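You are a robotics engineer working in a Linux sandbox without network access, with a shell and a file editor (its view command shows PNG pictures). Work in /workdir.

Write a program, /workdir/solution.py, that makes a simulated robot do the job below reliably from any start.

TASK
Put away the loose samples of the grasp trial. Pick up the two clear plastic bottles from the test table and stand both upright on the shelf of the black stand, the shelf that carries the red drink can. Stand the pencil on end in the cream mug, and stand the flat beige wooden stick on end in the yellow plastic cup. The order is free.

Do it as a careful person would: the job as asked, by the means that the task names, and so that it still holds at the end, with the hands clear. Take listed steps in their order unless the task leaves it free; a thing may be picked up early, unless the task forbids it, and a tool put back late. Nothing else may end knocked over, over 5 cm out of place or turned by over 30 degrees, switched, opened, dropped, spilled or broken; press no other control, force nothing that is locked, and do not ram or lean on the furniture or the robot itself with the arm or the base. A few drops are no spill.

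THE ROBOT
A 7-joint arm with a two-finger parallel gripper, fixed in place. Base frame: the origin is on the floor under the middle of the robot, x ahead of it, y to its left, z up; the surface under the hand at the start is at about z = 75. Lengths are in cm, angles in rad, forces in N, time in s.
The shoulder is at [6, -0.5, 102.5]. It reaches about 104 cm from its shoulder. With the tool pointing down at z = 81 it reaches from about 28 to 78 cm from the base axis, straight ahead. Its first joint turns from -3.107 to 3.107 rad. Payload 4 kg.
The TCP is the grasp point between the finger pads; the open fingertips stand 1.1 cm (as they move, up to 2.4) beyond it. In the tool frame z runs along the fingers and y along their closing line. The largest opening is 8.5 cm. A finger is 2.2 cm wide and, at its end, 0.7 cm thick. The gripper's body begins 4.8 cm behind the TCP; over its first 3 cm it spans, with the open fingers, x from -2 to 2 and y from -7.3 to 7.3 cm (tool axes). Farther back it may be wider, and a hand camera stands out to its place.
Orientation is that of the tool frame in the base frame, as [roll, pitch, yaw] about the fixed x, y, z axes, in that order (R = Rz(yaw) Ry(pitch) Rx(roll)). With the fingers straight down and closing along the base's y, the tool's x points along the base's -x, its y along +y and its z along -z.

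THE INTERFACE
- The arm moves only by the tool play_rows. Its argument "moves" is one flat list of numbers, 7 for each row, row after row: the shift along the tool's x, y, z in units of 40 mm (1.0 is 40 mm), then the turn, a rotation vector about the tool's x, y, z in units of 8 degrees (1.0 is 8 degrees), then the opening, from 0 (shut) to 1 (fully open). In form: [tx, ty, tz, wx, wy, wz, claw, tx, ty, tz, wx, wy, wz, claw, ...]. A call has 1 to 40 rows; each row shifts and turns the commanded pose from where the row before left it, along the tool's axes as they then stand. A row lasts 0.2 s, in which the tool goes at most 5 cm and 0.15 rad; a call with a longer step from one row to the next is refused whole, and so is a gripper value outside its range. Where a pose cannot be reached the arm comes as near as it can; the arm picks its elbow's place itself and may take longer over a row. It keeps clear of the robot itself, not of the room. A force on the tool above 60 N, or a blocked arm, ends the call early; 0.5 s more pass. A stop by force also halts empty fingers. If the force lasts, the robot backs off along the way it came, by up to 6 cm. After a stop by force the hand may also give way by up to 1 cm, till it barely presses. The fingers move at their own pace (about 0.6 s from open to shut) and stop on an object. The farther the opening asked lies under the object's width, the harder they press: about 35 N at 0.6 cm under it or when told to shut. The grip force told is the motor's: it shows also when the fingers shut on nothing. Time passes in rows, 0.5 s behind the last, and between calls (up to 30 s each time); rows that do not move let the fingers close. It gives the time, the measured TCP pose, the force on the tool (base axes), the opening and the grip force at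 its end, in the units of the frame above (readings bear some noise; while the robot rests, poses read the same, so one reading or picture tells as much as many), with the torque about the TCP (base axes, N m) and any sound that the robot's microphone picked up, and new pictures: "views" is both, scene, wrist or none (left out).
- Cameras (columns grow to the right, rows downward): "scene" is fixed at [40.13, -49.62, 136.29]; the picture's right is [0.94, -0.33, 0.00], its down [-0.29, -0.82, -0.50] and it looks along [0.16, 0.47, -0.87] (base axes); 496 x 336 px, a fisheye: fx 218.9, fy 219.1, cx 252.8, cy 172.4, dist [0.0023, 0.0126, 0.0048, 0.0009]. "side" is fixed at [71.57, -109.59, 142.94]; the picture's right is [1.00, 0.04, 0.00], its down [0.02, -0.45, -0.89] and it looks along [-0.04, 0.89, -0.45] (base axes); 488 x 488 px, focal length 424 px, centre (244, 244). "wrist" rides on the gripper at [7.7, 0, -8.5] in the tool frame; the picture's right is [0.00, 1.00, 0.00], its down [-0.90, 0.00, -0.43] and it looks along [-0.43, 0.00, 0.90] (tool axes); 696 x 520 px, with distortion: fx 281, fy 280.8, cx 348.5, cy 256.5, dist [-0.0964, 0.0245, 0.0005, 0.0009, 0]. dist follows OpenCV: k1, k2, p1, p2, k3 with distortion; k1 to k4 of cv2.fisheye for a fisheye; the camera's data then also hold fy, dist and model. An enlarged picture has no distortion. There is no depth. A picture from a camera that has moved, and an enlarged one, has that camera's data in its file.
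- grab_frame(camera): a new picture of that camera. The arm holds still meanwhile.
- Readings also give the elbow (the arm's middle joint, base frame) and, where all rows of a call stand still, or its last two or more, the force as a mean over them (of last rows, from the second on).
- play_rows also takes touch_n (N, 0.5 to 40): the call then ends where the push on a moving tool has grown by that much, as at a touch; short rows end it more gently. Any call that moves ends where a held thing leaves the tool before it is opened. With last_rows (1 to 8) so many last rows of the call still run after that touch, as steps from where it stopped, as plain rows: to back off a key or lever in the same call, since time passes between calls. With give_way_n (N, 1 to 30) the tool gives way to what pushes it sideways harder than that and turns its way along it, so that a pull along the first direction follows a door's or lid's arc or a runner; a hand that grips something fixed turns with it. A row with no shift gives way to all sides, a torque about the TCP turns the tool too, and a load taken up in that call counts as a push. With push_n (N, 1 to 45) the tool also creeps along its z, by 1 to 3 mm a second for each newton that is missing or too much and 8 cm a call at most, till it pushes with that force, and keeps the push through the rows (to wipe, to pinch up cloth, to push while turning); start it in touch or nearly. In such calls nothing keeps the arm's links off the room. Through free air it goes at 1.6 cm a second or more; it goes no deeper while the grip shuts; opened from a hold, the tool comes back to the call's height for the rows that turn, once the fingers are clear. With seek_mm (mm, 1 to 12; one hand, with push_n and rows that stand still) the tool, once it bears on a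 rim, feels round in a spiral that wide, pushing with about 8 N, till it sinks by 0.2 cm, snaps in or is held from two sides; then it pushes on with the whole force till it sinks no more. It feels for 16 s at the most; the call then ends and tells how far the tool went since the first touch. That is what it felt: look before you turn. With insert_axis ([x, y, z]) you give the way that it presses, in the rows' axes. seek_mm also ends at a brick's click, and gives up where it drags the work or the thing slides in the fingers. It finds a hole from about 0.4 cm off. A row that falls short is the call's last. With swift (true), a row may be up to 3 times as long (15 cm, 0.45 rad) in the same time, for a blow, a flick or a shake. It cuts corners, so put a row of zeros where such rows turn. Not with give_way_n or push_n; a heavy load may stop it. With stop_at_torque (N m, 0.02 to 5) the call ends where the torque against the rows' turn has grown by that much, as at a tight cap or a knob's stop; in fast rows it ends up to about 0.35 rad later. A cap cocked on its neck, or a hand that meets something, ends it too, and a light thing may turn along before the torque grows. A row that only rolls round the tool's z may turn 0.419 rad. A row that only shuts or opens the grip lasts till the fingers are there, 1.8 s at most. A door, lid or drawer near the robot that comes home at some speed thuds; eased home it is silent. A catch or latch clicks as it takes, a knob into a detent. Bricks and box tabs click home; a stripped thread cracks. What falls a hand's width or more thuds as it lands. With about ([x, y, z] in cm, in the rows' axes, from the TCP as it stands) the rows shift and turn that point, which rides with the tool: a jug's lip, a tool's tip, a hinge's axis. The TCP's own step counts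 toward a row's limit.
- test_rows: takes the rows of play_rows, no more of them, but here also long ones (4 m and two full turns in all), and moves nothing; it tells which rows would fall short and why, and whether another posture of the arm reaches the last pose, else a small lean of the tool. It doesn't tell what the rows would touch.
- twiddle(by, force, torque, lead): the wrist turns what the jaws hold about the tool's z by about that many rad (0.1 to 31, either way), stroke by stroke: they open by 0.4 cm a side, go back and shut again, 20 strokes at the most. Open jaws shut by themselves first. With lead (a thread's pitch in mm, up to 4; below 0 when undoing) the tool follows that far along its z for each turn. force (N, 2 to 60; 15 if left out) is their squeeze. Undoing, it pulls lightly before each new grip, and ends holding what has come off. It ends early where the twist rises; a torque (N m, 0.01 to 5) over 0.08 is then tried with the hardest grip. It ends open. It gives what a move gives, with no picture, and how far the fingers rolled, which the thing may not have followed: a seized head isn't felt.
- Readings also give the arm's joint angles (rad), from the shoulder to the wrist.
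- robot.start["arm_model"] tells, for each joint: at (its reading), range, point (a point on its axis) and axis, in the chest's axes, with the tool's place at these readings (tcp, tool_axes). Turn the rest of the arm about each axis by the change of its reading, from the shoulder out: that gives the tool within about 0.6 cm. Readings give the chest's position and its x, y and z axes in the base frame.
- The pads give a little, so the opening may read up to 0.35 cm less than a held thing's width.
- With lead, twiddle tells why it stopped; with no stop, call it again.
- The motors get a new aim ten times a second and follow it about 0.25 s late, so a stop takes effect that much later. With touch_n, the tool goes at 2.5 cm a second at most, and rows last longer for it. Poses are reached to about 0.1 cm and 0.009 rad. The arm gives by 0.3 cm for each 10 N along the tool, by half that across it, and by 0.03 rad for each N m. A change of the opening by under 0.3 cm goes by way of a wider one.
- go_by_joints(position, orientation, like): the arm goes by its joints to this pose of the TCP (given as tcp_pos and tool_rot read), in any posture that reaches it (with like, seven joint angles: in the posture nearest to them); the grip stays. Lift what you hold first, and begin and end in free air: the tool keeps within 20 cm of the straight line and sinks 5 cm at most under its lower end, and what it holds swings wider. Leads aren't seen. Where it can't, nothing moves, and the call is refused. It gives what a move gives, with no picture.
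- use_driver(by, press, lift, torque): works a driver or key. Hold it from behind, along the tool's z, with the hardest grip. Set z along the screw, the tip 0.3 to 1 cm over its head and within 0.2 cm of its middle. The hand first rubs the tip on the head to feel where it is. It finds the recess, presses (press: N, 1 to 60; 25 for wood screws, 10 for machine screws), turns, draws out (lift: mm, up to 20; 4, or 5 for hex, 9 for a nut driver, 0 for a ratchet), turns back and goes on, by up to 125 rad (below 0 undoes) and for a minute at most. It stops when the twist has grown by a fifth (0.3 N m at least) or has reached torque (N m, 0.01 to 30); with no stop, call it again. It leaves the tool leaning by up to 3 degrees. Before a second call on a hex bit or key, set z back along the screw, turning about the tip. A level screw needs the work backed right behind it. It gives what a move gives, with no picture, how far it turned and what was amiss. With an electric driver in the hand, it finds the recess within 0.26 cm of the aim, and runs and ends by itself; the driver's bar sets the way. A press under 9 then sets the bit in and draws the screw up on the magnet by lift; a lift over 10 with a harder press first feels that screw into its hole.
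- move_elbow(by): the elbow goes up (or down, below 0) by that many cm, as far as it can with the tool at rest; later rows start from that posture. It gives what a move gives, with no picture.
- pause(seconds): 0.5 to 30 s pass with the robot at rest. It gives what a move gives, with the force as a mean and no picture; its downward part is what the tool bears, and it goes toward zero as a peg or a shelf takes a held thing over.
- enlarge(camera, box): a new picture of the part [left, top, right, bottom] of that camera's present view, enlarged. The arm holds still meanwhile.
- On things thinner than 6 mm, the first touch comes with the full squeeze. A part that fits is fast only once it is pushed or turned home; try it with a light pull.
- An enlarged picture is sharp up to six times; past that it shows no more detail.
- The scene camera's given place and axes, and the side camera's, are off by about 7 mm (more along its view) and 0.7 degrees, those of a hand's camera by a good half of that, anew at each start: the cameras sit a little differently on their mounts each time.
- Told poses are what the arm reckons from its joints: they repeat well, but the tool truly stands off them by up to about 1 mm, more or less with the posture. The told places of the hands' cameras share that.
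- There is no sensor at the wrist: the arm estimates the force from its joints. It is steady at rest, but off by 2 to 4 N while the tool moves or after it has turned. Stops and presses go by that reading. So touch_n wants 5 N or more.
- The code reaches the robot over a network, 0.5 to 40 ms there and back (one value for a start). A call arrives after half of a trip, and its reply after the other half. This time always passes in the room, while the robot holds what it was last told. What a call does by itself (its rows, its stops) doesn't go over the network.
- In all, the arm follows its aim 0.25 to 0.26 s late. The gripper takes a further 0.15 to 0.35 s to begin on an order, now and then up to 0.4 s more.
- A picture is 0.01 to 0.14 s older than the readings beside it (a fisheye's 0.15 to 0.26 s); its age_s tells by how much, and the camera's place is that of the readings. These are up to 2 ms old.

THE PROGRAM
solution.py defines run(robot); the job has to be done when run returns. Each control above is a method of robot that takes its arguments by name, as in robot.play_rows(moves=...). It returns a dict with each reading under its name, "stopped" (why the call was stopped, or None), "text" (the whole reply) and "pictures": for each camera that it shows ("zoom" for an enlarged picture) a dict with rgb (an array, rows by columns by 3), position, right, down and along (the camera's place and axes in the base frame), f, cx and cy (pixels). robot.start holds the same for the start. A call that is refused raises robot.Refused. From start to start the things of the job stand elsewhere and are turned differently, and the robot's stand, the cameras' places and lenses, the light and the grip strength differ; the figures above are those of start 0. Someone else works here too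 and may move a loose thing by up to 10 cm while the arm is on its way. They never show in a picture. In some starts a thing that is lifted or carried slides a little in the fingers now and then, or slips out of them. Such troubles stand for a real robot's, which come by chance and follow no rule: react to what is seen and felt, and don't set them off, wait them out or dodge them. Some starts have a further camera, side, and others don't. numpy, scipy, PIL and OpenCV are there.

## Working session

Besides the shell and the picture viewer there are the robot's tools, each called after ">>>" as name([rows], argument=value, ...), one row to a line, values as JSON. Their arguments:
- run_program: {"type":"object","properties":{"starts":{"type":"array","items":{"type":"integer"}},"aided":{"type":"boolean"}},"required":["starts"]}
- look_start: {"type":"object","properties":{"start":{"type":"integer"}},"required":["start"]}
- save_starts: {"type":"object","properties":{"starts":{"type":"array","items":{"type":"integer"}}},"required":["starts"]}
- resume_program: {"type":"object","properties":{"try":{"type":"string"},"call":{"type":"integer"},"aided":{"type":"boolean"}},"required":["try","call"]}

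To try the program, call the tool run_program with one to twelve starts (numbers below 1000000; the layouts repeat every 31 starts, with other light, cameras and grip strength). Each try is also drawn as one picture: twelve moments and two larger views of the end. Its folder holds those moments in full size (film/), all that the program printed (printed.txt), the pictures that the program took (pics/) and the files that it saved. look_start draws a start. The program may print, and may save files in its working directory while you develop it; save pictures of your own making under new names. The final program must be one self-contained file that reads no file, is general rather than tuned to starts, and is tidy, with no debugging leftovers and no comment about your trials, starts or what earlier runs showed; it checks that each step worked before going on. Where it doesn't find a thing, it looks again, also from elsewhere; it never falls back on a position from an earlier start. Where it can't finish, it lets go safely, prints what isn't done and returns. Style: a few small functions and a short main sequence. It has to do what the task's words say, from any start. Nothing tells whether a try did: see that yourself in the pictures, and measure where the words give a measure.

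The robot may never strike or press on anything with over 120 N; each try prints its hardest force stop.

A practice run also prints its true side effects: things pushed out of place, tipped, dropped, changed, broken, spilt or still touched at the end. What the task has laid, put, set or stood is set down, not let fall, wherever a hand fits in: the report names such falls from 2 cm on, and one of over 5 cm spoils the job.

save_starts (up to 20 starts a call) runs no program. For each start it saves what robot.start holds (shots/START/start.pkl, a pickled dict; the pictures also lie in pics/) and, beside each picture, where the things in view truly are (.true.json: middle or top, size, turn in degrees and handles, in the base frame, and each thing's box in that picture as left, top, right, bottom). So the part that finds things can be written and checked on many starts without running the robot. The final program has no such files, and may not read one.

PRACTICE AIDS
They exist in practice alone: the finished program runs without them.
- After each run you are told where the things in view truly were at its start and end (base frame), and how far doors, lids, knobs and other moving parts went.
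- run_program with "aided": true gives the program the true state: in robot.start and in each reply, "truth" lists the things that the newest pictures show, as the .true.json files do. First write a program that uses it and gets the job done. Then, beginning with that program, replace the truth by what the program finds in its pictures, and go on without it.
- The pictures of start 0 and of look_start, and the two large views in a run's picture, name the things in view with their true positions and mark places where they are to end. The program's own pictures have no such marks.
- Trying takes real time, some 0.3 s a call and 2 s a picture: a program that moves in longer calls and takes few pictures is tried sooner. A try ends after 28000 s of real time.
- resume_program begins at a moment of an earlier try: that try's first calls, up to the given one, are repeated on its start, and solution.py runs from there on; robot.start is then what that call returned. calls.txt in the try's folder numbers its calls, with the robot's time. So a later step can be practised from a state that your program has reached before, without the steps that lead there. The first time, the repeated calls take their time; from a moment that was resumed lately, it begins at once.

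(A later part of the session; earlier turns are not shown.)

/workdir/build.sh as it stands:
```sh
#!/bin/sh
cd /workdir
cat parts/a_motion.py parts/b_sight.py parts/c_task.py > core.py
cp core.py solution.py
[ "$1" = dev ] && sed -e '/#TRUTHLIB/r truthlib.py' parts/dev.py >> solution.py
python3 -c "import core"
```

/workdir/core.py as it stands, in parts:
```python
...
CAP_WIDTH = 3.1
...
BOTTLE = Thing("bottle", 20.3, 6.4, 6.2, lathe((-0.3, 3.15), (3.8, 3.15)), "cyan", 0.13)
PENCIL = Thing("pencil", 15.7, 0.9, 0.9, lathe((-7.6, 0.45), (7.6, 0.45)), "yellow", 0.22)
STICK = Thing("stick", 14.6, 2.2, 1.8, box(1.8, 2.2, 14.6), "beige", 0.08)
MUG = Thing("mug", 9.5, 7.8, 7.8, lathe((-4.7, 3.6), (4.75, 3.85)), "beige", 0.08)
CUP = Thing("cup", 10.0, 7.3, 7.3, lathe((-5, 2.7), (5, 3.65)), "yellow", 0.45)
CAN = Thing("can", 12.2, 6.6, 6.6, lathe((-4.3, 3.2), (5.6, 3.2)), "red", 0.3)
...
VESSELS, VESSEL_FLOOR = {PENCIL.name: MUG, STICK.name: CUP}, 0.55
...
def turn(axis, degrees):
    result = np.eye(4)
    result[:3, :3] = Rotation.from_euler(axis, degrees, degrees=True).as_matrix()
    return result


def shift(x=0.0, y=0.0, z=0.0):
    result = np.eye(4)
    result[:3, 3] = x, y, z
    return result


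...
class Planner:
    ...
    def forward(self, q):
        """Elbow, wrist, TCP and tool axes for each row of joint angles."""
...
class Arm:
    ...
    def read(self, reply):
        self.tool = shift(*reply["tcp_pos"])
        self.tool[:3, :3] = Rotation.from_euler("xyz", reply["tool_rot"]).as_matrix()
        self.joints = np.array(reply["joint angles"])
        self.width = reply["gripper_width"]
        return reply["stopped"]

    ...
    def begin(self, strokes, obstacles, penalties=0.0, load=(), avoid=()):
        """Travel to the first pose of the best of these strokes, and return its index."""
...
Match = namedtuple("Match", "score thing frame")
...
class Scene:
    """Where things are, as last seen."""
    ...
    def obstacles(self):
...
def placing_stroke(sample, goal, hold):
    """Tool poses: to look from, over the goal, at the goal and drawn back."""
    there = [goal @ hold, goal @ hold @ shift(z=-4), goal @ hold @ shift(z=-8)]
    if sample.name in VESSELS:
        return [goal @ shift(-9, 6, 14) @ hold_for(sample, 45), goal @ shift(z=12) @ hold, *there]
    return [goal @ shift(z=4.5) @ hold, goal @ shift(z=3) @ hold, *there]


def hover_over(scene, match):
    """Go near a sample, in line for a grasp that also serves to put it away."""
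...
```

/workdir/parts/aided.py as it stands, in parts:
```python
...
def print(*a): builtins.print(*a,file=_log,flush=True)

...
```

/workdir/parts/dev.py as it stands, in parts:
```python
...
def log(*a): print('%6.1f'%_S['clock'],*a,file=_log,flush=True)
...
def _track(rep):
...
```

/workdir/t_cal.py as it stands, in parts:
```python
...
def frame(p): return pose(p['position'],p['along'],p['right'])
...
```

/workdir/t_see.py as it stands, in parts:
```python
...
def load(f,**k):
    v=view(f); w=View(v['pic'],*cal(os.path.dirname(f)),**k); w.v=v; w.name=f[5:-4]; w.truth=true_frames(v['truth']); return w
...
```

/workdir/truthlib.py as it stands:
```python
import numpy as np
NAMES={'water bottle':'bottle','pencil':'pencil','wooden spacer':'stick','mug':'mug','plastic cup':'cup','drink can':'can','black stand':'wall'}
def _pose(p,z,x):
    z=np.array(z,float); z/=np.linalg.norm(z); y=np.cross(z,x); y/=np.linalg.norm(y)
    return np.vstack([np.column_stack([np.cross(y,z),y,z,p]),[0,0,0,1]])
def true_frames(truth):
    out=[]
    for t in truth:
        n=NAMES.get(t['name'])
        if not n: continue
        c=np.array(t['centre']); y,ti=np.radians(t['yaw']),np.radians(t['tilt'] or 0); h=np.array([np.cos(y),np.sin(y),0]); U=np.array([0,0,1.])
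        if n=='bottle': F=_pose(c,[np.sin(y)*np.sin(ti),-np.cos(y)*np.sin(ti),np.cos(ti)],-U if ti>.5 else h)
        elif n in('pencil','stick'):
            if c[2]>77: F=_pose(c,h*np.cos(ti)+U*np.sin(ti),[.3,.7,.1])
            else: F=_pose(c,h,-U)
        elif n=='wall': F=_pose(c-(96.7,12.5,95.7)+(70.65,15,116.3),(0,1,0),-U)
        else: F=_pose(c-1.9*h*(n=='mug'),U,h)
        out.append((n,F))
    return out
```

>>> run_program(starts=[0,6,8,9,11,12,13,14,15,17,18,19], aided=true)

```text
start 0: the program crashed; ended at 9 s after 4 calls; force stops 0; side effects: none; picture: runs/011_start0/film.png
truly, at the start (base frame, cm): water bottle middle [69.4, -34.9, 78.1], turned -121.0 degrees; black stand shelf top [96.8, 14.8, 100.6], turned -90.0 degrees; water bottle middle [83.1, -19.7, 78.1], turned -21.0 degrees; pencil middle [26.2, 11.1, 75.5], turned -144.0 degrees; mug middle [60.8, 30.3, 79.7], turned -168.0 degrees; black stand middle [96.7, 12.5, 95.7], turned -90.0 degrees; wooden spacer middle [29.6, -44.7, 75.9], turned -88.0 degrees; plastic cup middle [57.7, 9.3, 80.0], turned 91.0 degrees
truly, at the end (base frame, cm): water bottle middle [69.4, -34.9, 78.1], turned -121.0 degrees; black stand shelf top [96.8, 14.8, 100.6], turned -90.0 degrees; water bottle middle [83.1, -19.7, 78.1], turned -21.0 degrees; pencil middle [26.2, 11.1, 75.5], turned -144.0 degrees; mug middle [60.8, 30.3, 79.7], turned -168.0 degrees; black stand middle [96.7, 12.5, 95.7], turned -90.0 degrees; wooden spacer middle [29.6, -44.7, 75.9], turned -88.0 degrees; plastic cup middle [57.7, 9.3, 80.0], turned 91.0 degrees
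Traceback (most recent call last):
  File "solution.py", line 905, in run
    _run(_Robot(robot)); log('cpu %.0f'%(_time.process_time()-_S['t0']))
    ~~~~^^^^^^^^^^^^^^^
  File "solution.py", line 800, in run
    scene = Scene(Arm(robot))
  File "solution.py", line 595, in __init__
    pictures = self.tour(self.LOOKOUTS + self.OTHER_LOOKOUTS)
  File "solution.py", line 611, in tour
    pictures.append(self.picture())
                    ~~~~~~~~~~~~^^
  File "solution.py", line 601, in picture
    return self.arm.robot.grab_frame(camera="wrist")["pictures"]["wrist"]
           ~~~~~~~~~~~~~~~~~~~~~~~~~^^^^^^^^^^^^^^^^
  File "solution.py", line 871, in call
    if 'truth' in rep: _S['truth']=true_frames(rep['truth']); _track(rep)
                                                              ~~~~~~^^^^^
  File "solution.py", line 850, in _track
    T=shift(*rep['tcp_pos']); T[:3,:3]=Rotation.from_euler('xyz',rep['tool_rot']).as_matrix()
             ~~~^^^^^^^^^^^
KeyError: 'tcp_pos'

start 6: the program crashed; ended at 11 s after 4 calls; force stops 0; side effects: none; picture: runs/011_start6/film.png
truly, at the start (base frame, cm): water bottle middle [69.4, -34.9, 78.1], turned -121.0 degrees; black stand shelf top [96.7, 14.8, 100.6], turned -90.0 degrees; water bottle middle [83.1, -19.7, 78.1], turned -21.0 degrees; pencil middle [29.4, 0.7, 75.5], turned 7.0 degrees; mug middle [38.1, 10.2, 79.7], turned -91.0 degrees; black stand middle [96.7, 12.5, 95.7], turned -90.0 degrees; wooden spacer middle [31.8, -10.5, 75.9], turned -150.0 degrees; plastic cup middle [59.2, 10.2, 80.0], turned 43.0 degrees
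truly, at the end (base frame, cm): water bottle middle [69.4, -34.9, 78.1], turned -121.0 degrees; black stand shelf top [96.7, 14.8, 100.6], turned -90.0 degrees; water bottle middle [83.1, -19.7, 78.1], turned -21.0 degrees; pencil middle [29.4, 0.7, 75.5], turned 7.0 degrees; mug middle [38.1, 10.2, 79.7], turned -91.0 degrees; black stand middle [96.7, 12.5, 95.7], turned -90.0 degrees; wooden spacer middle [31.8, -10.5, 75.9], turned -150.0 degrees; plastic cup middle [59.2, 10.2, 80.0], turned 43.0 degrees
Traceback (most recent call last):
  File "solution.py", line 905, in run
    _run(_Robot(robot)); log('cpu %.0f'%(_time.process_time()-_S['t0']))
    ~~~~^^^^^^^^^^^^^^^
  File "solution.py", line 800, in run
    scene = Scene(Arm(robot))
  File "solution.py", line 595, in __init__
    pictures = self.tour(self.LOOKOUTS + self.OTHER_LOOKOUTS)
  File "solution.py", line 611, in tour
    pictures.append(self.picture())
                    ~~~~~~~~~~~~^^
  File "solution.py", line 601, in picture
    return self.arm.robot.grab_frame(camera="wrist")["pictures"]["wrist"]
           ~~~~~~~~~~~~~~~~~~~~~~~~~^^^^^^^^^^^^^^^^
  File "solution.py", line 871, in call
    if 'truth' in rep: _S['truth']=true_frames(rep['truth']); _track(rep)
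                                                              ~~~~~~^^^^^
  File "solution.py", line 850, in _track
    T=shift(*rep['tcp_pos']); T[:3,:3]=Rotation.from_euler('xyz',rep['tool_rot']).as_matrix()
             ~~~^^^^^^^^^^^
KeyError: 'tcp_pos'

start 8: the program crashed; ended at 8 s after 2 calls; force stops 0; side effects: none; picture: runs/011_start8/film.png
truly, at the start (base frame, cm): water bottle middle [69.4, -39.9, 78.1], turned -121.0 degrees; black stand shelf top [96.8, 9.8, 100.6], turned -90.0 degrees; water bottle middle [83.1, -24.7, 78.1], turned -21.0 degrees; pencil middle [45.2, 17.5, 75.5], turned -41.0 degrees; mug middle [59.6, 22.0, 79.7], turned 125.0 degrees; black stand middle [96.7, 7.5, 95.7], turned -90.0 degrees; wooden spacer middle [39.6, -48.9, 75.9], turned -92.0 degrees; plastic cup middle [64.0, 3.9, 80.0], turned 132.0 degrees
truly, at the end (base frame, cm): water bottle middle [69.4, -39.9, 78.1], turned -121.0 degrees; black stand shelf top [96.8, 9.8, 100.6], turned -90.0 degrees; water bottle middle [83.1, -24.7, 78.1], turned -21.0 degrees; pencil middle [45.2, 17.5, 75.5], turned -41.0 degrees; mug middle [59.6, 22.0, 79.7], turned 125.0 degrees; black stand middle [96.7, 7.5, 95.7], turned -90.0 degrees; wooden spacer middle [39.6, -48.9, 75.9], turned -92.0 degrees; plastic cup middle [64.0, 3.9, 80.0], turned 132.0 degrees
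Traceback (most recent call last):
  File "solution.py", line 905, in run
    _run(_Robot(robot)); log('cpu %.0f'%(_time.process_time()-_S['t0']))
    ~~~~^^^^^^^^^^^^^^^
  File "solution.py", line 800, in run
    scene = Scene(Arm(robot))
  File "solution.py", line 595, in __init__
    pictures = self.tour(self.LOOKOUTS + self.OTHER_LOOKOUTS)
  File "solution.py", line 611, in tour
    pictures.append(self.picture())
                    ~~~~~~~~~~~~^^
  File "solution.py", line 601, in picture
    return self.arm.robot.grab_frame(camera="wrist")["pictures"]["wrist"]
           ~~~~~~~~~~~~~~~~~~~~~~~~~^^^^^^^^^^^^^^^^
  File "solution.py", line 871, in call
    if 'truth' in rep: _S['truth']=true_frames(rep['truth']); _track(rep)
                                                              ~~~~~~^^^^^
  File "solution.py", line 850, in _track
    T=shift(*rep['tcp_pos']); T[:3,:3]=Rotation.from_euler('xyz',rep['tool_rot']).as_matrix()
             ~~~^^^^^^^^^^^
KeyError: 'tcp_pos'

start 9: the program crashed; ended at 8 s after 2 calls; force stops 0; side effects: none; picture: runs/011_start9/film.png
truly, at the start (base frame, cm): water bottle middle [69.4, -39.9, 78.1], turned -121.0 degrees; black stand shelf top [96.8, 9.8, 100.6], turned -90.0 degrees; water bottle middle [83.1, -24.7, 78.1], turned -21.0 degrees; pencil middle [42.7, -15.0, 75.5], turned 111.0 degrees; mug middle [57.5, 27.1, 79.7], turned -47.0 degrees; black stand middle [96.7, 7.5, 95.7], turned -90.0 degrees; wooden spacer middle [40.0, -33.6, 75.9], turned -65.0 degrees; plastic cup middle [51.1, 4.9, 80.0], turned 37.0 degrees
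truly, at the end (base frame, cm): water bottle middle [69.4, -39.9, 78.1], turned -121.0 degrees; black stand shelf top [96.8, 9.8, 100.6], turned -90.0 degrees; water bottle middle [83.1, -24.7, 78.1], turned -21.0 degrees; pencil middle [42.7, -15.0, 75.5], turned 111.0 degrees; mug middle [57.5, 27.1, 79.7], turned -47.0 degrees; black stand middle [96.7, 7.5, 95.7], turned -90.0 degrees; wooden spacer middle [40.0, -33.6, 75.9], turned -65.0 degrees; plastic cup middle [51.1, 4.9, 80.0], turned 37.0 degrees
Traceback (most recent call last):
  File "solution.py", line 905, in run
    _run(_Robot(robot)); log('cpu %.0f'%(_time.process_time()-_S['t0']))
    ~~~~^^^^^^^^^^^^^^^
  File "solution.py", line 800, in run
    scene = Scene(Arm(robot))
  File "solution.py", line 595, in __init__
    pictures = self.tour(self.LOOKOUTS + self.OTHER_LOOKOUTS)
  File "solution.py", line 611, in tour
    pictures.append(self.picture())
                    ~~~~~~~~~~~~^^
  File "solution.py", line 601, in picture
    return self.arm.robot.grab_frame(camera="wrist")["pictures"]["wrist"]
           ~~~~~~~~~~~~~~~~~~~~~~~~~^^^^^^^^^^^^^^^^
  File "solution.py", line 871, in call
    if 'truth' in rep: _S['truth']=true_frames(rep['truth']); _track(rep)
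                                                              ~~~~~~^^^^^
  File "solution.py", line 850, in _track
    T=shift(*rep['tcp_pos']); T[:3,:3]=Rotation.from_euler('xyz',rep['tool_rot']).as_matrix()
             ~~~^^^^^^^^^^^
KeyError: 'tcp_pos'

start 11: the program crashed; ended at 8 s after 3 calls; force stops 0; side effects: none; picture: runs/011_start11/film.png
truly, at the start (base frame, cm): water bottle middle [69.4, -34.9, 78.1], turned -121.0 degrees; black stand shelf top [96.8, 14.8, 100.6], turned -90.0 degrees; water bottle middle [83.1, -19.7, 78.1], turned -21.0 degrees; pencil middle [31.1, -2.9, 75.5], turned 173.0 degrees; mug middle [33.0, 20.0, 79.7], turned 141.0 degrees; black stand middle [96.7, 12.5, 95.7], turned -90.0 degrees; wooden spacer middle [26.1, -12.2, 75.9], turned 165.0 degrees; plastic cup middle [64.1, 8.4, 80.0], turned 72.0 degrees
truly, at the end (base frame, cm): water bottle middle [69.4, -34.9, 78.1], turned -121.0 degrees; black stand shelf top [96.8, 14.8, 100.6], turned -90.0 degrees; water bottle middle [83.1, -19.7, 78.1], turned -21.0 degrees; pencil middle [31.1, -2.9, 75.5], turned 173.0 degrees; mug middle [33.0, 20.0, 79.7], turned 141.0 degrees; black stand middle [96.7, 12.5, 95.7], turned -90.0 degrees; wooden spacer middle [26.1, -12.2, 75.9], turned 165.0 degrees; plastic cup middle [64.1, 8.4, 80.0], turned 72.0 degrees
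Traceback (most recent call last):
  File "solution.py", line 905, in run
    _run(_Robot(robot)); log('cpu %.0f'%(_time.process_time()-_S['t0']))
    ~~~~^^^^^^^^^^^^^^^
  File "solution.py", line 800, in run
    scene = Scene(Arm(robot))
  File "solution.py", line 595, in __init__
    pictures = self.tour(self.LOOKOUTS + self.OTHER_LOOKOUTS)
  File "solution.py", line 611, in tour
    pictures.append(self.picture())
                    ~~~~~~~~~~~~^^
  File "solution.py", line 601, in picture
    return self.arm.robot.grab_frame(camera="wrist")["pictures"]["wrist"]
           ~~~~~~~~~~~~~~~~~~~~~~~~~^^^^^^^^^^^^^^^^
  File "solution.py", line 871, in call
    if 'truth' in rep: _S['truth']=true_frames(rep['truth']); _track(rep)
                                                              ~~~~~~^^^^^
  File "solution.py", line 850, in _track
    T=shift(*rep['tcp_pos']); T[:3,:3]=Rotation.from_euler('xyz',rep['tool_rot']).as_matrix()
             ~~~^^^^^^^^^^^
KeyError: 'tcp_pos'

start 12: the program crashed; ended at 9 s after 4 calls; force stops 0; side effects: none; picture: runs/011_start12/film.png
truly, at the start (base frame, cm): water bottle middle [69.4, -39.9, 78.1], turned -121.0 degrees; black stand shelf top [96.7, 9.8, 100.6], turned -90.0 degrees; water bottle middle [83.1, -24.7, 78.1], turned -21.0 degrees; pencil middle [30.4, -7.4, 75.5], turned 104.0 degrees; mug middle [41.2, 25.2, 79.7], turned -119.0 degrees; black stand middle [96.7, 7.5, 95.7], turned -90.0 degrees; wooden spacer middle [40.8, -29.6, 75.9], turned -128.0 degrees; plastic cup middle [62.6, 5.5, 80.0], turned -159.0 degrees
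truly, at the end (base frame, cm): water bottle middle [69.4, -39.9, 78.1], turned -121.0 degrees; black stand shelf top [96.7, 9.8, 100.6], turned -90.0 degrees; water bottle middle [83.1, -24.7, 78.1], turned -21.0 degrees; pencil middle [30.4, -7.4, 75.5], turned 104.0 degrees; mug middle [41.2, 25.2, 79.7], turned -119.0 degrees; black stand middle [96.7, 7.5, 95.7], turned -90.0 degrees; wooden spacer middle [40.8, -29.6, 75.9], turned -128.0 degrees; plastic cup middle [62.6, 5.5, 80.0], turned -159.0 degrees
Traceback (most recent call last):
  File "solution.py", line 905, in run
    _run(_Robot(robot)); log('cpu %.0f'%(_time.process_time()-_S['t0']))
    ~~~~^^^^^^^^^^^^^^^
  File "solution.py", line 800, in run
    scene = Scene(Arm(robot))
  File "solution.py", line 595, in __init__
    pictures = self.tour(self.LOOKOUTS + self.OTHER_LOOKOUTS)
  File "solution.py", line 611, in tour
    pictures.append(self.picture())
                    ~~~~~~~~~~~~^^
  File "solution.py", line 601, in picture
    return self.arm.robot.grab_frame(camera="wrist")["pictures"]["wrist"]
           ~~~~~~~~~~~~~~~~~~~~~~~~~^^^^^^^^^^^^^^^^
  File "solution.py", line 871, in call
    if 'truth' in rep: _S['truth']=true_frames(rep['truth']); _track(rep)
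                                                              ~~~~~~^^^^^
  File "solution.py", line 850, in _track
    T=shift(*rep['tcp_pos']); T[:3,:3]=Rotation.from_euler('xyz',rep['tool_rot']).as_matrix()
             ~~~^^^^^^^^^^^
KeyError: 'tcp_pos'

start 13: the program crashed; ended at 9 s after 3 calls; force stops 0; side effects: none; picture: runs/011_start13/film.png
truly, at the start (base frame, cm): water bottle middle [69.4, -54.9, 78.1], turned -121.0 degrees; black stand shelf top [96.7, -5.2, 100.6], turned -90.0 degrees; water bottle middle [83.1, -39.7, 78.1], turned -21.0 degrees; pencil middle [40.9, -26.5, 75.5], turned 150.0 degrees; mug middle [46.8, 4.9, 79.7], turned -30.0 degrees; black stand middle [96.7, -7.5, 95.7], turned -90.0 degrees; wooden spacer middle [27.3, -48.1, 75.9], turned -36.0 degrees; plastic cup middle [56.2, -11.6, 80.0], turned -13.0 degrees
truly, at the end (base frame, cm): water bottle middle [69.4, -54.9, 78.1], turned -121.0 degrees; black stand shelf top [96.7, -5.2, 100.6], turned -90.0 degrees; water bottle middle [83.1, -39.7, 78.1], turned -21.0 degrees; pencil middle [40.9, -26.5, 75.5], turned 150.0 degrees; mug middle [46.8, 4.9, 79.7], turned -30.0 degrees; black stand middle [96.7, -7.5, 95.7], turned -90.0 degrees; wooden spacer middle [27.3, -48.1, 75.9], turned -36.0 degrees; plastic cup middle [56.2, -11.6, 80.0], turned -13.0 degrees
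Traceback (most recent call last):
  File "solution.py", line 905, in run
    _run(_Robot(robot)); log('cpu %.0f'%(_time.process_time()-_S['t0']))
    ~~~~^^^^^^^^^^^^^^^
  File "solution.py", line 800, in run
    scene = Scene(Arm(robot))
  File "solution.py", line 595, in __init__
    pictures = self.tour(self.LOOKOUTS + self.OTHER_LOOKOUTS)
  File "solution.py", line 611, in tour
    pictures.append(self.picture())
                    ~~~~~~~~~~~~^^
  File "solution.py", line 601, in picture
    return self.arm.robot.grab_frame(camera="wrist")["pictures"]["wrist"]
           ~~~~~~~~~~~~~~~~~~~~~~~~~^^^^^^^^^^^^^^^^
  File "solution.py", line 871, in call
    if 'truth' in rep: _S['truth']=true_frames(rep['truth']); _track(rep)
                                                              ~~~~~~^^^^^
  File "solution.py", line 850, in _track
    T=shift(*rep['tcp_pos']); T[:3,:3]=Rotation.from_euler('xyz',rep['tool_rot']).as_matrix()
             ~~~^^^^^^^^^^^
KeyError: 'tcp_pos'

start 14: the program crashed; ended at 9 s after 3 calls; force stops 0; side effects: none; picture: runs/011_start14/film.png
truly, at the start (base frame, cm): water bottle middle [69.4, -34.9, 78.1], turned -121.0 degrees; black stand shelf top [96.7, 14.8, 100.6], turned -90.0 degrees; water bottle middle [83.1, -19.7, 78.1], turned -21.0 degrees; pencil middle [48.7, 15.2, 75.5], turned 53.0 degrees; mug middle [31.0, 13.3, 79.7], turned 6.0 degrees; black stand middle [96.7, 12.5, 95.7], turned -90.0 degrees; wooden spacer middle [29.6, -31.6, 75.9], turned 156.0 degrees; plastic cup middle [62.3, 10.3, 80.0], turned 12.0 degrees
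truly, at the end (base frame, cm): water bottle middle [69.4, -34.9, 78.1], turned -121.0 degrees; black stand shelf top [96.7, 14.8, 100.6], turned -90.0 degrees; water bottle middle [83.1, -19.7, 78.1], turned -21.0 degrees; pencil middle [48.7, 15.2, 75.5], turned 53.0 degrees; mug middle [31.0, 13.3, 79.7], turned 6.0 degrees; black stand middle [96.7, 12.5, 95.7], turned -90.0 degrees; wooden spacer middle [29.6, -31.6, 75.9], turned 156.0 degrees; plastic cup middle [62.3, 10.3, 80.0], turned 12.0 degrees
Traceback (most recent call last):
  File "solution.py", line 905, in run
    _run(_Robot(robot)); log('cpu %.0f'%(_time.process_time()-_S['t0']))
    ~~~~^^^^^^^^^^^^^^^
  File "solution.py", line 800, in run
    scene = Scene(Arm(robot))
  File "solution.py", line 595, in __init__
    pictures = self.tour(self.LOOKOUTS + self.OTHER_LOOKOUTS)
  File "solution.py", line 611, in tour
    pictures.append(self.picture())
                    ~~~~~~~~~~~~^^
  File "solution.py", line 601, in picture
    return self.arm.robot.grab_frame(camera="wrist")["pictures"]["wrist"]
           ~~~~~~~~~~~~~~~~~~~~~~~~~^^^^^^^^^^^^^^^^
  File "solution.py", line 871, in call
    if 'truth' in rep: _S['truth']=true_frames(rep['truth']); _track(rep)
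                                                              ~~~~~~^^^^^
  File "solution.py", line 850, in _track
    T=shift(*rep['tcp_pos']); T[:3,:3]=Rotation.from_euler('xyz',rep['tool_rot']).as_matrix()
             ~~~^^^^^^^^^^^
KeyError: 'tcp_pos'

start 15: the program crashed; ended at 7 s after 3 calls; force stops 0; side effects: none; picture: runs/011_start15/film.png
truly, at the start (base frame, cm): water bottle middle [69.4, -34.9, 78.1], turned -121.0 degrees; black stand shelf top [96.8, 14.8, 100.6], turned -90.0 degrees; water bottle middle [83.1, -19.7, 78.1], turned -21.0 degrees; pencil middle [27.8, -11.1, 75.5], turned 41.0 degrees; mug middle [29.0, 19.4, 79.7], turned -51.0 degrees; black stand middle [96.7, 12.5, 95.7], turned -90.0 degrees; wooden spacer middle [37.9, -34.8, 75.9], turned -91.0 degrees; plastic cup middle [55.6, 10.0, 80.0], turned -30.0 degrees
truly, at the end (base frame, cm): water bottle middle [69.4, -34.9, 78.1], turned -121.0 degrees; black stand shelf top [96.8, 14.8, 100.6], turned -90.0 degrees; water bottle middle [83.1, -19.7, 78.1], turned -21.0 degrees; pencil middle [27.8, -11.1, 75.5], turned 41.0 degrees; mug middle [29.0, 19.4, 79.7], turned -51.0 degrees; black stand middle [96.7, 12.5, 95.7], turned -90.0 degrees; wooden spacer middle [37.9, -34.8, 75.9], turned -91.0 degrees; plastic cup middle [55.6, 10.0, 80.0], turned -30.0 degrees
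Traceback (most recent call last):
  File "solution.py", line 905, in run
    _run(_Robot(robot)); log('cpu %.0f'%(_time.process_time()-_S['t0']))
    ~~~~^^^^^^^^^^^^^^^
  File "solution.py", line 800, in run
    scene = Scene(Arm(robot))
  File "solution.py", line 595, in __init__
    pictures = self.tour(self.LOOKOUTS + self.OTHER_LOOKOUTS)
  File "solution.py", line 611, in tour
    pictures.append(self.picture())
                    ~~~~~~~~~~~~^^
  File "solution.py", line 601, in picture
    return self.arm.robot.grab_frame(camera="wrist")["pictures"]["wrist"]
           ~~~~~~~~~~~~~~~~~~~~~~~~~^^^^^^^^^^^^^^^^
  File "solution.py", line 871, in call
    if 'truth' in rep: _S['truth']=true_frames(rep['truth']); _track(rep)
                                                              ~~~~~~^^^^^
  File "solution.py", line 850, in _track
    T=shift(*rep['tcp_pos']); T[:3,:3]=Rotation.from_euler('xyz',rep['tool_rot']).as_matrix()
             ~~~^^^^^^^^^^^
KeyError: 'tcp_pos'

start 17: the program crashed; ended at 9 s after 3 calls; force stops 0; side effects: none; picture: runs/011_start17/film.png
truly, at the start (base frame, cm): water bottle middle [69.4, -44.9, 78.1], turned -121.0 degrees; black stand shelf top [96.8, 4.8, 100.6], turned -90.0 degrees; water bottle middle [83.1, -29.7, 78.1], turned -21.0 degrees; pencil middle [31.9, -11.7, 75.5], turned 105.0 degrees; mug middle [34.0, 25.1, 79.7], turned -131.0 degrees; black stand middle [96.7, 2.5, 95.7], turned -90.0 degrees; wooden spacer middle [22.7, -18.3, 75.9], turned -95.0 degrees; plastic cup middle [49.4, -1.6, 80.0], turned -170.0 degrees
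truly, at the end (base frame, cm): water bottle middle [69.4, -44.9, 78.1], turned -121.0 degrees; black stand shelf top [96.8, 4.8, 100.6], turned -90.0 degrees; water bottle middle [83.1, -29.7, 78.1], turned -21.0 degrees; pencil middle [31.9, -11.7, 75.5], turned 105.0 degrees; mug middle [34.0, 25.1, 79.7], turned -131.0 degrees; black stand middle [96.7, 2.5, 95.7], turned -90.0 degrees; wooden spacer middle [22.7, -18.3, 75.9], turned -95.0 degrees; plastic cup middle [49.4, -1.6, 80.0], turned -170.0 degrees
Traceback (most recent call last):
  File "solution.py", line 905, in run
    _run(_Robot(robot)); log('cpu %.0f'%(_time.process_time()-_S['t0']))
    ~~~~^^^^^^^^^^^^^^^
  File "solution.py", line 800, in run
    scene = Scene(Arm(robot))
  File "solution.py", line 595, in __init__
    pictures = self.tour(self.LOOKOUTS + self.OTHER_LOOKOUTS)
  File "solution.py", line 611, in tour
    pictures.append(self.picture())
                    ~~~~~~~~~~~~^^
  File "solution.py", line 601, in picture
    return self.arm.robot.grab_frame(camera="wrist")["pictures"]["wrist"]
           ~~~~~~~~~~~~~~~~~~~~~~~~~^^^^^^^^^^^^^^^^
  File "solution.py", line 871, in call
    if 'truth' in rep: _S['truth']=true_frames(rep['truth']); _track(rep)
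                                                              ~~~~~~^^^^^
  File "solution.py", line 850, in _track
    T=shift(*rep['tcp_pos']); T[:3,:3]=Rotation.from_euler('xyz',rep['tool_rot']).as_matrix()
             ~~~^^^^^^^^^^^
KeyError: 'tcp_pos'

start 18: the program crashed; ended at 8 s after 2 calls; force stops 0; side effects: none; picture: runs/011_start18/film.png
truly, at the start (base frame, cm): water bottle middle [69.4, -34.9, 78.1], turned -121.0 degrees; black stand shelf top [96.8, 14.8, 100.6], turned -90.0 degrees; water bottle middle [83.1, -19.7, 78.1], turned -21.0 degrees; pencil middle [43.8, 17.7, 75.5], turned 25.0 degrees; mug middle [57.9, 30.5, 79.7], turned 175.0 degrees; black stand middle [96.7, 12.5, 95.7], turned -90.0 degrees; wooden spacer middle [31.5, -20.7, 75.9], turned -50.0 degrees; plastic cup middle [56.5, 8.6, 80.0], turned -88.0 degrees
truly, at the end (base frame, cm): water bottle middle [69.4, -34.9, 78.1], turned -121.0 degrees; black stand shelf top [96.8, 14.8, 100.6], turned -90.0 degrees; water bottle middle [83.1, -19.7, 78.1], turned -21.0 degrees; pencil middle [43.8, 17.7, 75.5], turned 25.0 degrees; mug middle [57.9, 30.5, 79.7], turned 175.0 degrees; black stand middle [96.7, 12.5, 95.7], turned -90.0 degrees; wooden spacer middle [31.5, -20.7, 75.9], turned -50.0 degrees; plastic cup middle [56.5, 8.6, 80.0], turned -88.0 degrees
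Traceback (most recent call last):
  File "solution.py", line 905, in run
    _run(_Robot(robot)); log('cpu %.0f'%(_time.process_time()-_S['t0']))
    ~~~~^^^^^^^^^^^^^^^
  File "solution.py", line 800, in run
    scene = Scene(Arm(robot))
  File "solution.py", line 595, in __init__
    pictures = self.tour(self.LOOKOUTS + self.OTHER_LOOKOUTS)
  File "solution.py", line 611, in tour
    pictures.append(self.picture())
                    ~~~~~~~~~~~~^^
  File "solution.py", line 601, in picture
    return self.arm.robot.grab_frame(camera="wrist")["pictures"]["wrist"]
           ~~~~~~~~~~~~~~~~~~~~~~~~~^^^^^^^^^^^^^^^^
  File "solution.py", line 871, in call
    if 'truth' in rep: _S['truth']=true_frames(rep['truth']); _track(rep)
                                                              ~~~~~~^^^^^
  File "solution.py", line 850, in _track
    T=shift(*rep['tcp_pos']); T[:3,:3]=Rotation.from_euler('xyz',rep['tool_rot']).as_matrix()
             ~~~^^^^^^^^^^^
KeyError: 'tcp_pos'

start 19: the program crashed; ended at 9 s after 3 calls; force stops 0; side effects: none; picture: runs/011_start19/film.png
truly, at the start (base frame, cm): water bottle middle [74.4, -39.9, 78.1], turned -121.0 degrees; black stand shelf top [101.7, 9.8, 100.6], turned -90.0 degrees; water bottle middle [88.1, -24.7, 78.1], turned -21.0 degrees; pencil middle [31.1, 9.7, 75.5], turned 114.0 degrees; mug middle [32.5, 33.8, 79.7], turned 168.0 degrees; black stand middle [101.7, 7.5, 95.7], turned -90.0 degrees; wooden spacer middle [39.6, -19.8, 75.9], turned 80.0 degrees; plastic cup middle [56.6, 5.5, 80.0], turned -135.0 degrees
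truly, at the end (base frame, cm): water bottle middle [74.4, -39.9, 78.1], turned -121.0 degrees; black stand shelf top [101.7, 9.8, 100.6], turned -90.0 degrees; water bottle middle [88.1, -24.7, 78.1], turned -21.0 degrees; pencil middle [31.1, 9.7, 75.5], turned 114.0 degrees; mug middle [32.5, 33.8, 79.7], turned 168.0 degrees; black stand middle [101.7, 7.5, 95.7], turned -90.0 degrees; wooden spacer middle [39.6, -19.8, 75.9], turned 80.0 degrees; plastic cup middle [56.6, 5.5, 80.0], turned -135.0 degrees
Traceback (most recent call last):
  File "solution.py", line 905, in run
    _run(_Robot(robot)); log('cpu %.0f'%(_time.process_time()-_S['t0']))
    ~~~~^^^^^^^^^^^^^^^
  File "solution.py", line 800, in run
    scene = Scene(Arm(robot))
  File "solution.py", line 595, in __init__
    pictures = self.tour(self.LOOKOUTS + self.OTHER_LOOKOUTS)
  File "solution.py", line 611, in tour
    pictures.append(self.picture())
                    ~~~~~~~~~~~~^^
  File "solution.py", line 601, in picture
    return self.arm.robot.grab_frame(camera="wrist")["pictures"]["wrist"]
           ~~~~~~~~~~~~~~~~~~~~~~~~~^^^^^^^^^^^^^^^^
  File "solution.py", line 871, in call
    if 'truth' in rep: _S['truth']=true_frames(rep['truth']); _track(rep)
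                                                              ~~~~~~^^^^^
  File "solution.py", line 850, in _track
    T=shift(*rep['tcp_pos']); T[:3,:3]=Rotation.from_euler('xyz',rep['tool_rot']).as_matrix()
             ~~~^^^^^^^^^^^
KeyError: 'tcp_pos'
```

```bash
cd /workdir && rm -rf runs/011_* ; python3 - <<'E'
s=open('parts/dev.py').read()
s=s.replace("            if 'truth' in rep: _S['truth']=true_frames(rep['truth']); _track(rep)\n","""            try:
                if 'truth' in rep: _S['truth']=true_frames(rep['truth']); _S['last']={**_S.get('last',{}),**rep}; _track(_S['last'])
            except Exception as e: log('harness',repr(e))
""")
open('parts/dev.py','w').write(s)
E
./build.sh dev; cat > t_plan.py <<'E'
from core import *
from truthlib import true_frames
import pickle,json,glob,sys,time
np.set_printoptions(precision=1,suppress=True,linewidth=200)
TH=dict(bottle=BOTTLE,pencil=PENCIL,stick=STICK,mug=MUG,cup=CUP)
class Fake(Arm):
    def swing(s,q):
        s.joints=q; _,_,t,a=s.planner.forward(q[None]); s.tool=shift(*t[0]); s.tool[:3,:3]=a[0]; s.n+=1
def scene_of(i):
    class R: start=pickle.load(open('shots/%d/start.pkl'%i,'rb'))
    arm=Fake(R); arm.n=0; sc=Scene.__new__(Scene); sc.arm=arm; sc.landmarks,sc.loose,sc.shelved,sc.filled={},[],[],[]
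    T={}
    for j in (i,i+31):
      for f in glob.glob('shots/%d/pics/*.true.json'%j):
        d=json.load(open(f)); d=d if isinstance(d,list) else d['things']
        for n,F in true_frames(d): T[n]=F
    sc.stand=shift(*T['wall'][:3,3]-(.65,15,41.3))
    for n in('mug','cup'): sc.landmarks[n]=Match(1,TH[n],T[n])
    sc.landmarks['can']=Match(1,CAN,sc.stand@shift(18,13.1,31.7))
    sc.loose=[Match(1,BOTTLE,sc.stand@shift(x,y,3.1)@turn('z',a)@turn('y',90)) for x,y,a in((-.6,-34.9,149),(13.1,-19.7,-111))]+[Match(1,TH[n],T[n]) for n in('pencil','stick')]
    return sc
def attempt(sc,m):
    arm=sc.arm; sc.loose=[o for o in sc.loose if o is not m]
    arm.opening=arm.width=8.5; arm.begin([[sc.LOOKOUTS[-1]]],sc.obstacles())
    w=CAP_WIDTH if m.thing is BOTTLE else m.thing.width; arm.opening=arm.width=w+1.7
    spin,hold=hover_over(sc,m)[:2]; arm.opening=0; arm.width=w; arm.n=0
    goals,pen=sc.goals(m.thing); b=arm.begin([placing_stroke(m.thing,g,hold) for g in goals],sc.obstacles(),pen,load=(m.thing,hold))
    if m.thing is BOTTLE: sc.shelved.append(Match(1,BOTTLE,goals[b]))
    else: sc.filled.append(VESSELS[m.thing.name].name)
    return '%s l%.0f n%d'%(m.thing.name[0],-np.degrees(np.arcsin(hold[2,2])),arm.n)
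if __name__=='__main__':
  for i in range(int(sys.argv[1]),31,2):
    try: sc=scene_of(i)
    except KeyError as e: print(i,'no truth',e); continue
    out=[]; t=time.time()
    for m in list(sc.loose):
        try: out.append(attempt(sc,m))
        except Setback as e: out.append('FAIL %s %s %s %s'%(m.thing.name,e,m.frame[:2,3],m.frame[:2,2]))
    print(i,out,'%.0fs'%(time.time()-t))
E
python3 t_plan.py 0 > o1.txt & python3 t_plan.py 1; wait; cat o1.txt
```

```text
1 ['b l10 n4', 'b l10 n4', 'p l25 n2', 's l25 n3'] 6s
3 ['b l10 n4', 'b l10 n4', 'p l25 n3', 's l25 n3'] 5s
5 ['b l3 n4', 'b l10 n4', 'p l25 n2', 's l25 n3'] 5s
7 ['b l3 n4', 'b l10 n4', 'p l25 n3', 's l25 n3'] 6s
9 ['b l3 n4', 'b l10 n4', 'p l25 n3', 's l25 n2'] 6s
11 ['b l10 n4', 'b l10 n4', 'p l25 n2', 's l25 n3'] 6s
13 ['b l18 n4', 'b l3 n4', 'p l25 n2', 's l25 n2'] 5s
15 ['b l10 n4', 'b l10 n4', 'p l25 n2', 's l25 n3'] 5s
17 ['b l10 n3', 'b l10 n4', 'p l25 n3', 's l25 n3'] 5s
19 ['b l3 n3', 'b l10 n4', 'p l35 n3', 's l25 n3'] 4s
21 ['b l10 n4', 'b l10 n4', 'p l25 n2', 's l25 n3'] 5s
23 ['b l18 n4', 'b l3 n4', 'p l25 n3', 's l25 n2'] 5s
25 ['b l18 n4', 'b l3 n4', 'p l25 n3', 's l25 n2'] 5s
27 ['b l3 n4', 'b l10 n4', 'p l25 n3', 's l25 n3'] 5s
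29 ['b l18 n4', 'b l3 n4', 'p l35 n2', 's l25 n2'] 4s
0 ['b l10 n4', 'b l10 n4', 'p l25 n2', 's l25 n3'] 6s
2 ['b l18 n4', 'b l3 n4', 'p l35 n2', 's l25 n2'] 5s
4 ['b l10 n4', 'b l10 n4', 'p l25 n3', 's l25 n2'] 5s
6 ['b l10 n4', 'b l10 n4', 'p l8 n2', 's l25 n2'] 5s
8 ['b l3 n4', 'b l10 n4', 'p l25 n2', 's l25 n2'] 5s
10 ['b l3 n3', 'b l10 n4', 'p l35 n3', 's l25 n2'] 4s
12 ['b l3 n4', 'b l10 n4', 'p l25 n3', 's l25 n4'] 5s
14 ['b l10 n4', 'b l10 n4', 'p l25 n3', 's l25 n2'] 6s
16 ['b l10 n4', 'b l10 n4', 'p l25 n3', 's l25 n2'] 5s
18 ['b l10 n4', 'b l10 n4', 'p l15 n2', 's l25 n3'] 5s
20 ['b l10 n4', 'b l10 n4', 'p l25 n2', 's l15 n3'] 5s
22 ['b l10 n4', 'b l10 n4', 'p l25 n2', 's l25 n3'] 5s
24 ['b l10 n4', 'b l10 n4', 'p l8 n2', 's l25 n3'] 5s
26 ['b l3 n4', 'b l10 n4', 'p l15 n2', 's l25 n4'] 5s
28 ['b l10 n4', 'b l10 n4', 'p l25 n2', 'FAIL stick no clear posture of the arm reaches there [ 43.8 -24.2] [-0.1 -1. ]'] 5s
30 ['b l18 n4', 'b l3 n4', 'p l25 n3', 's l25 n2'] 4s
```

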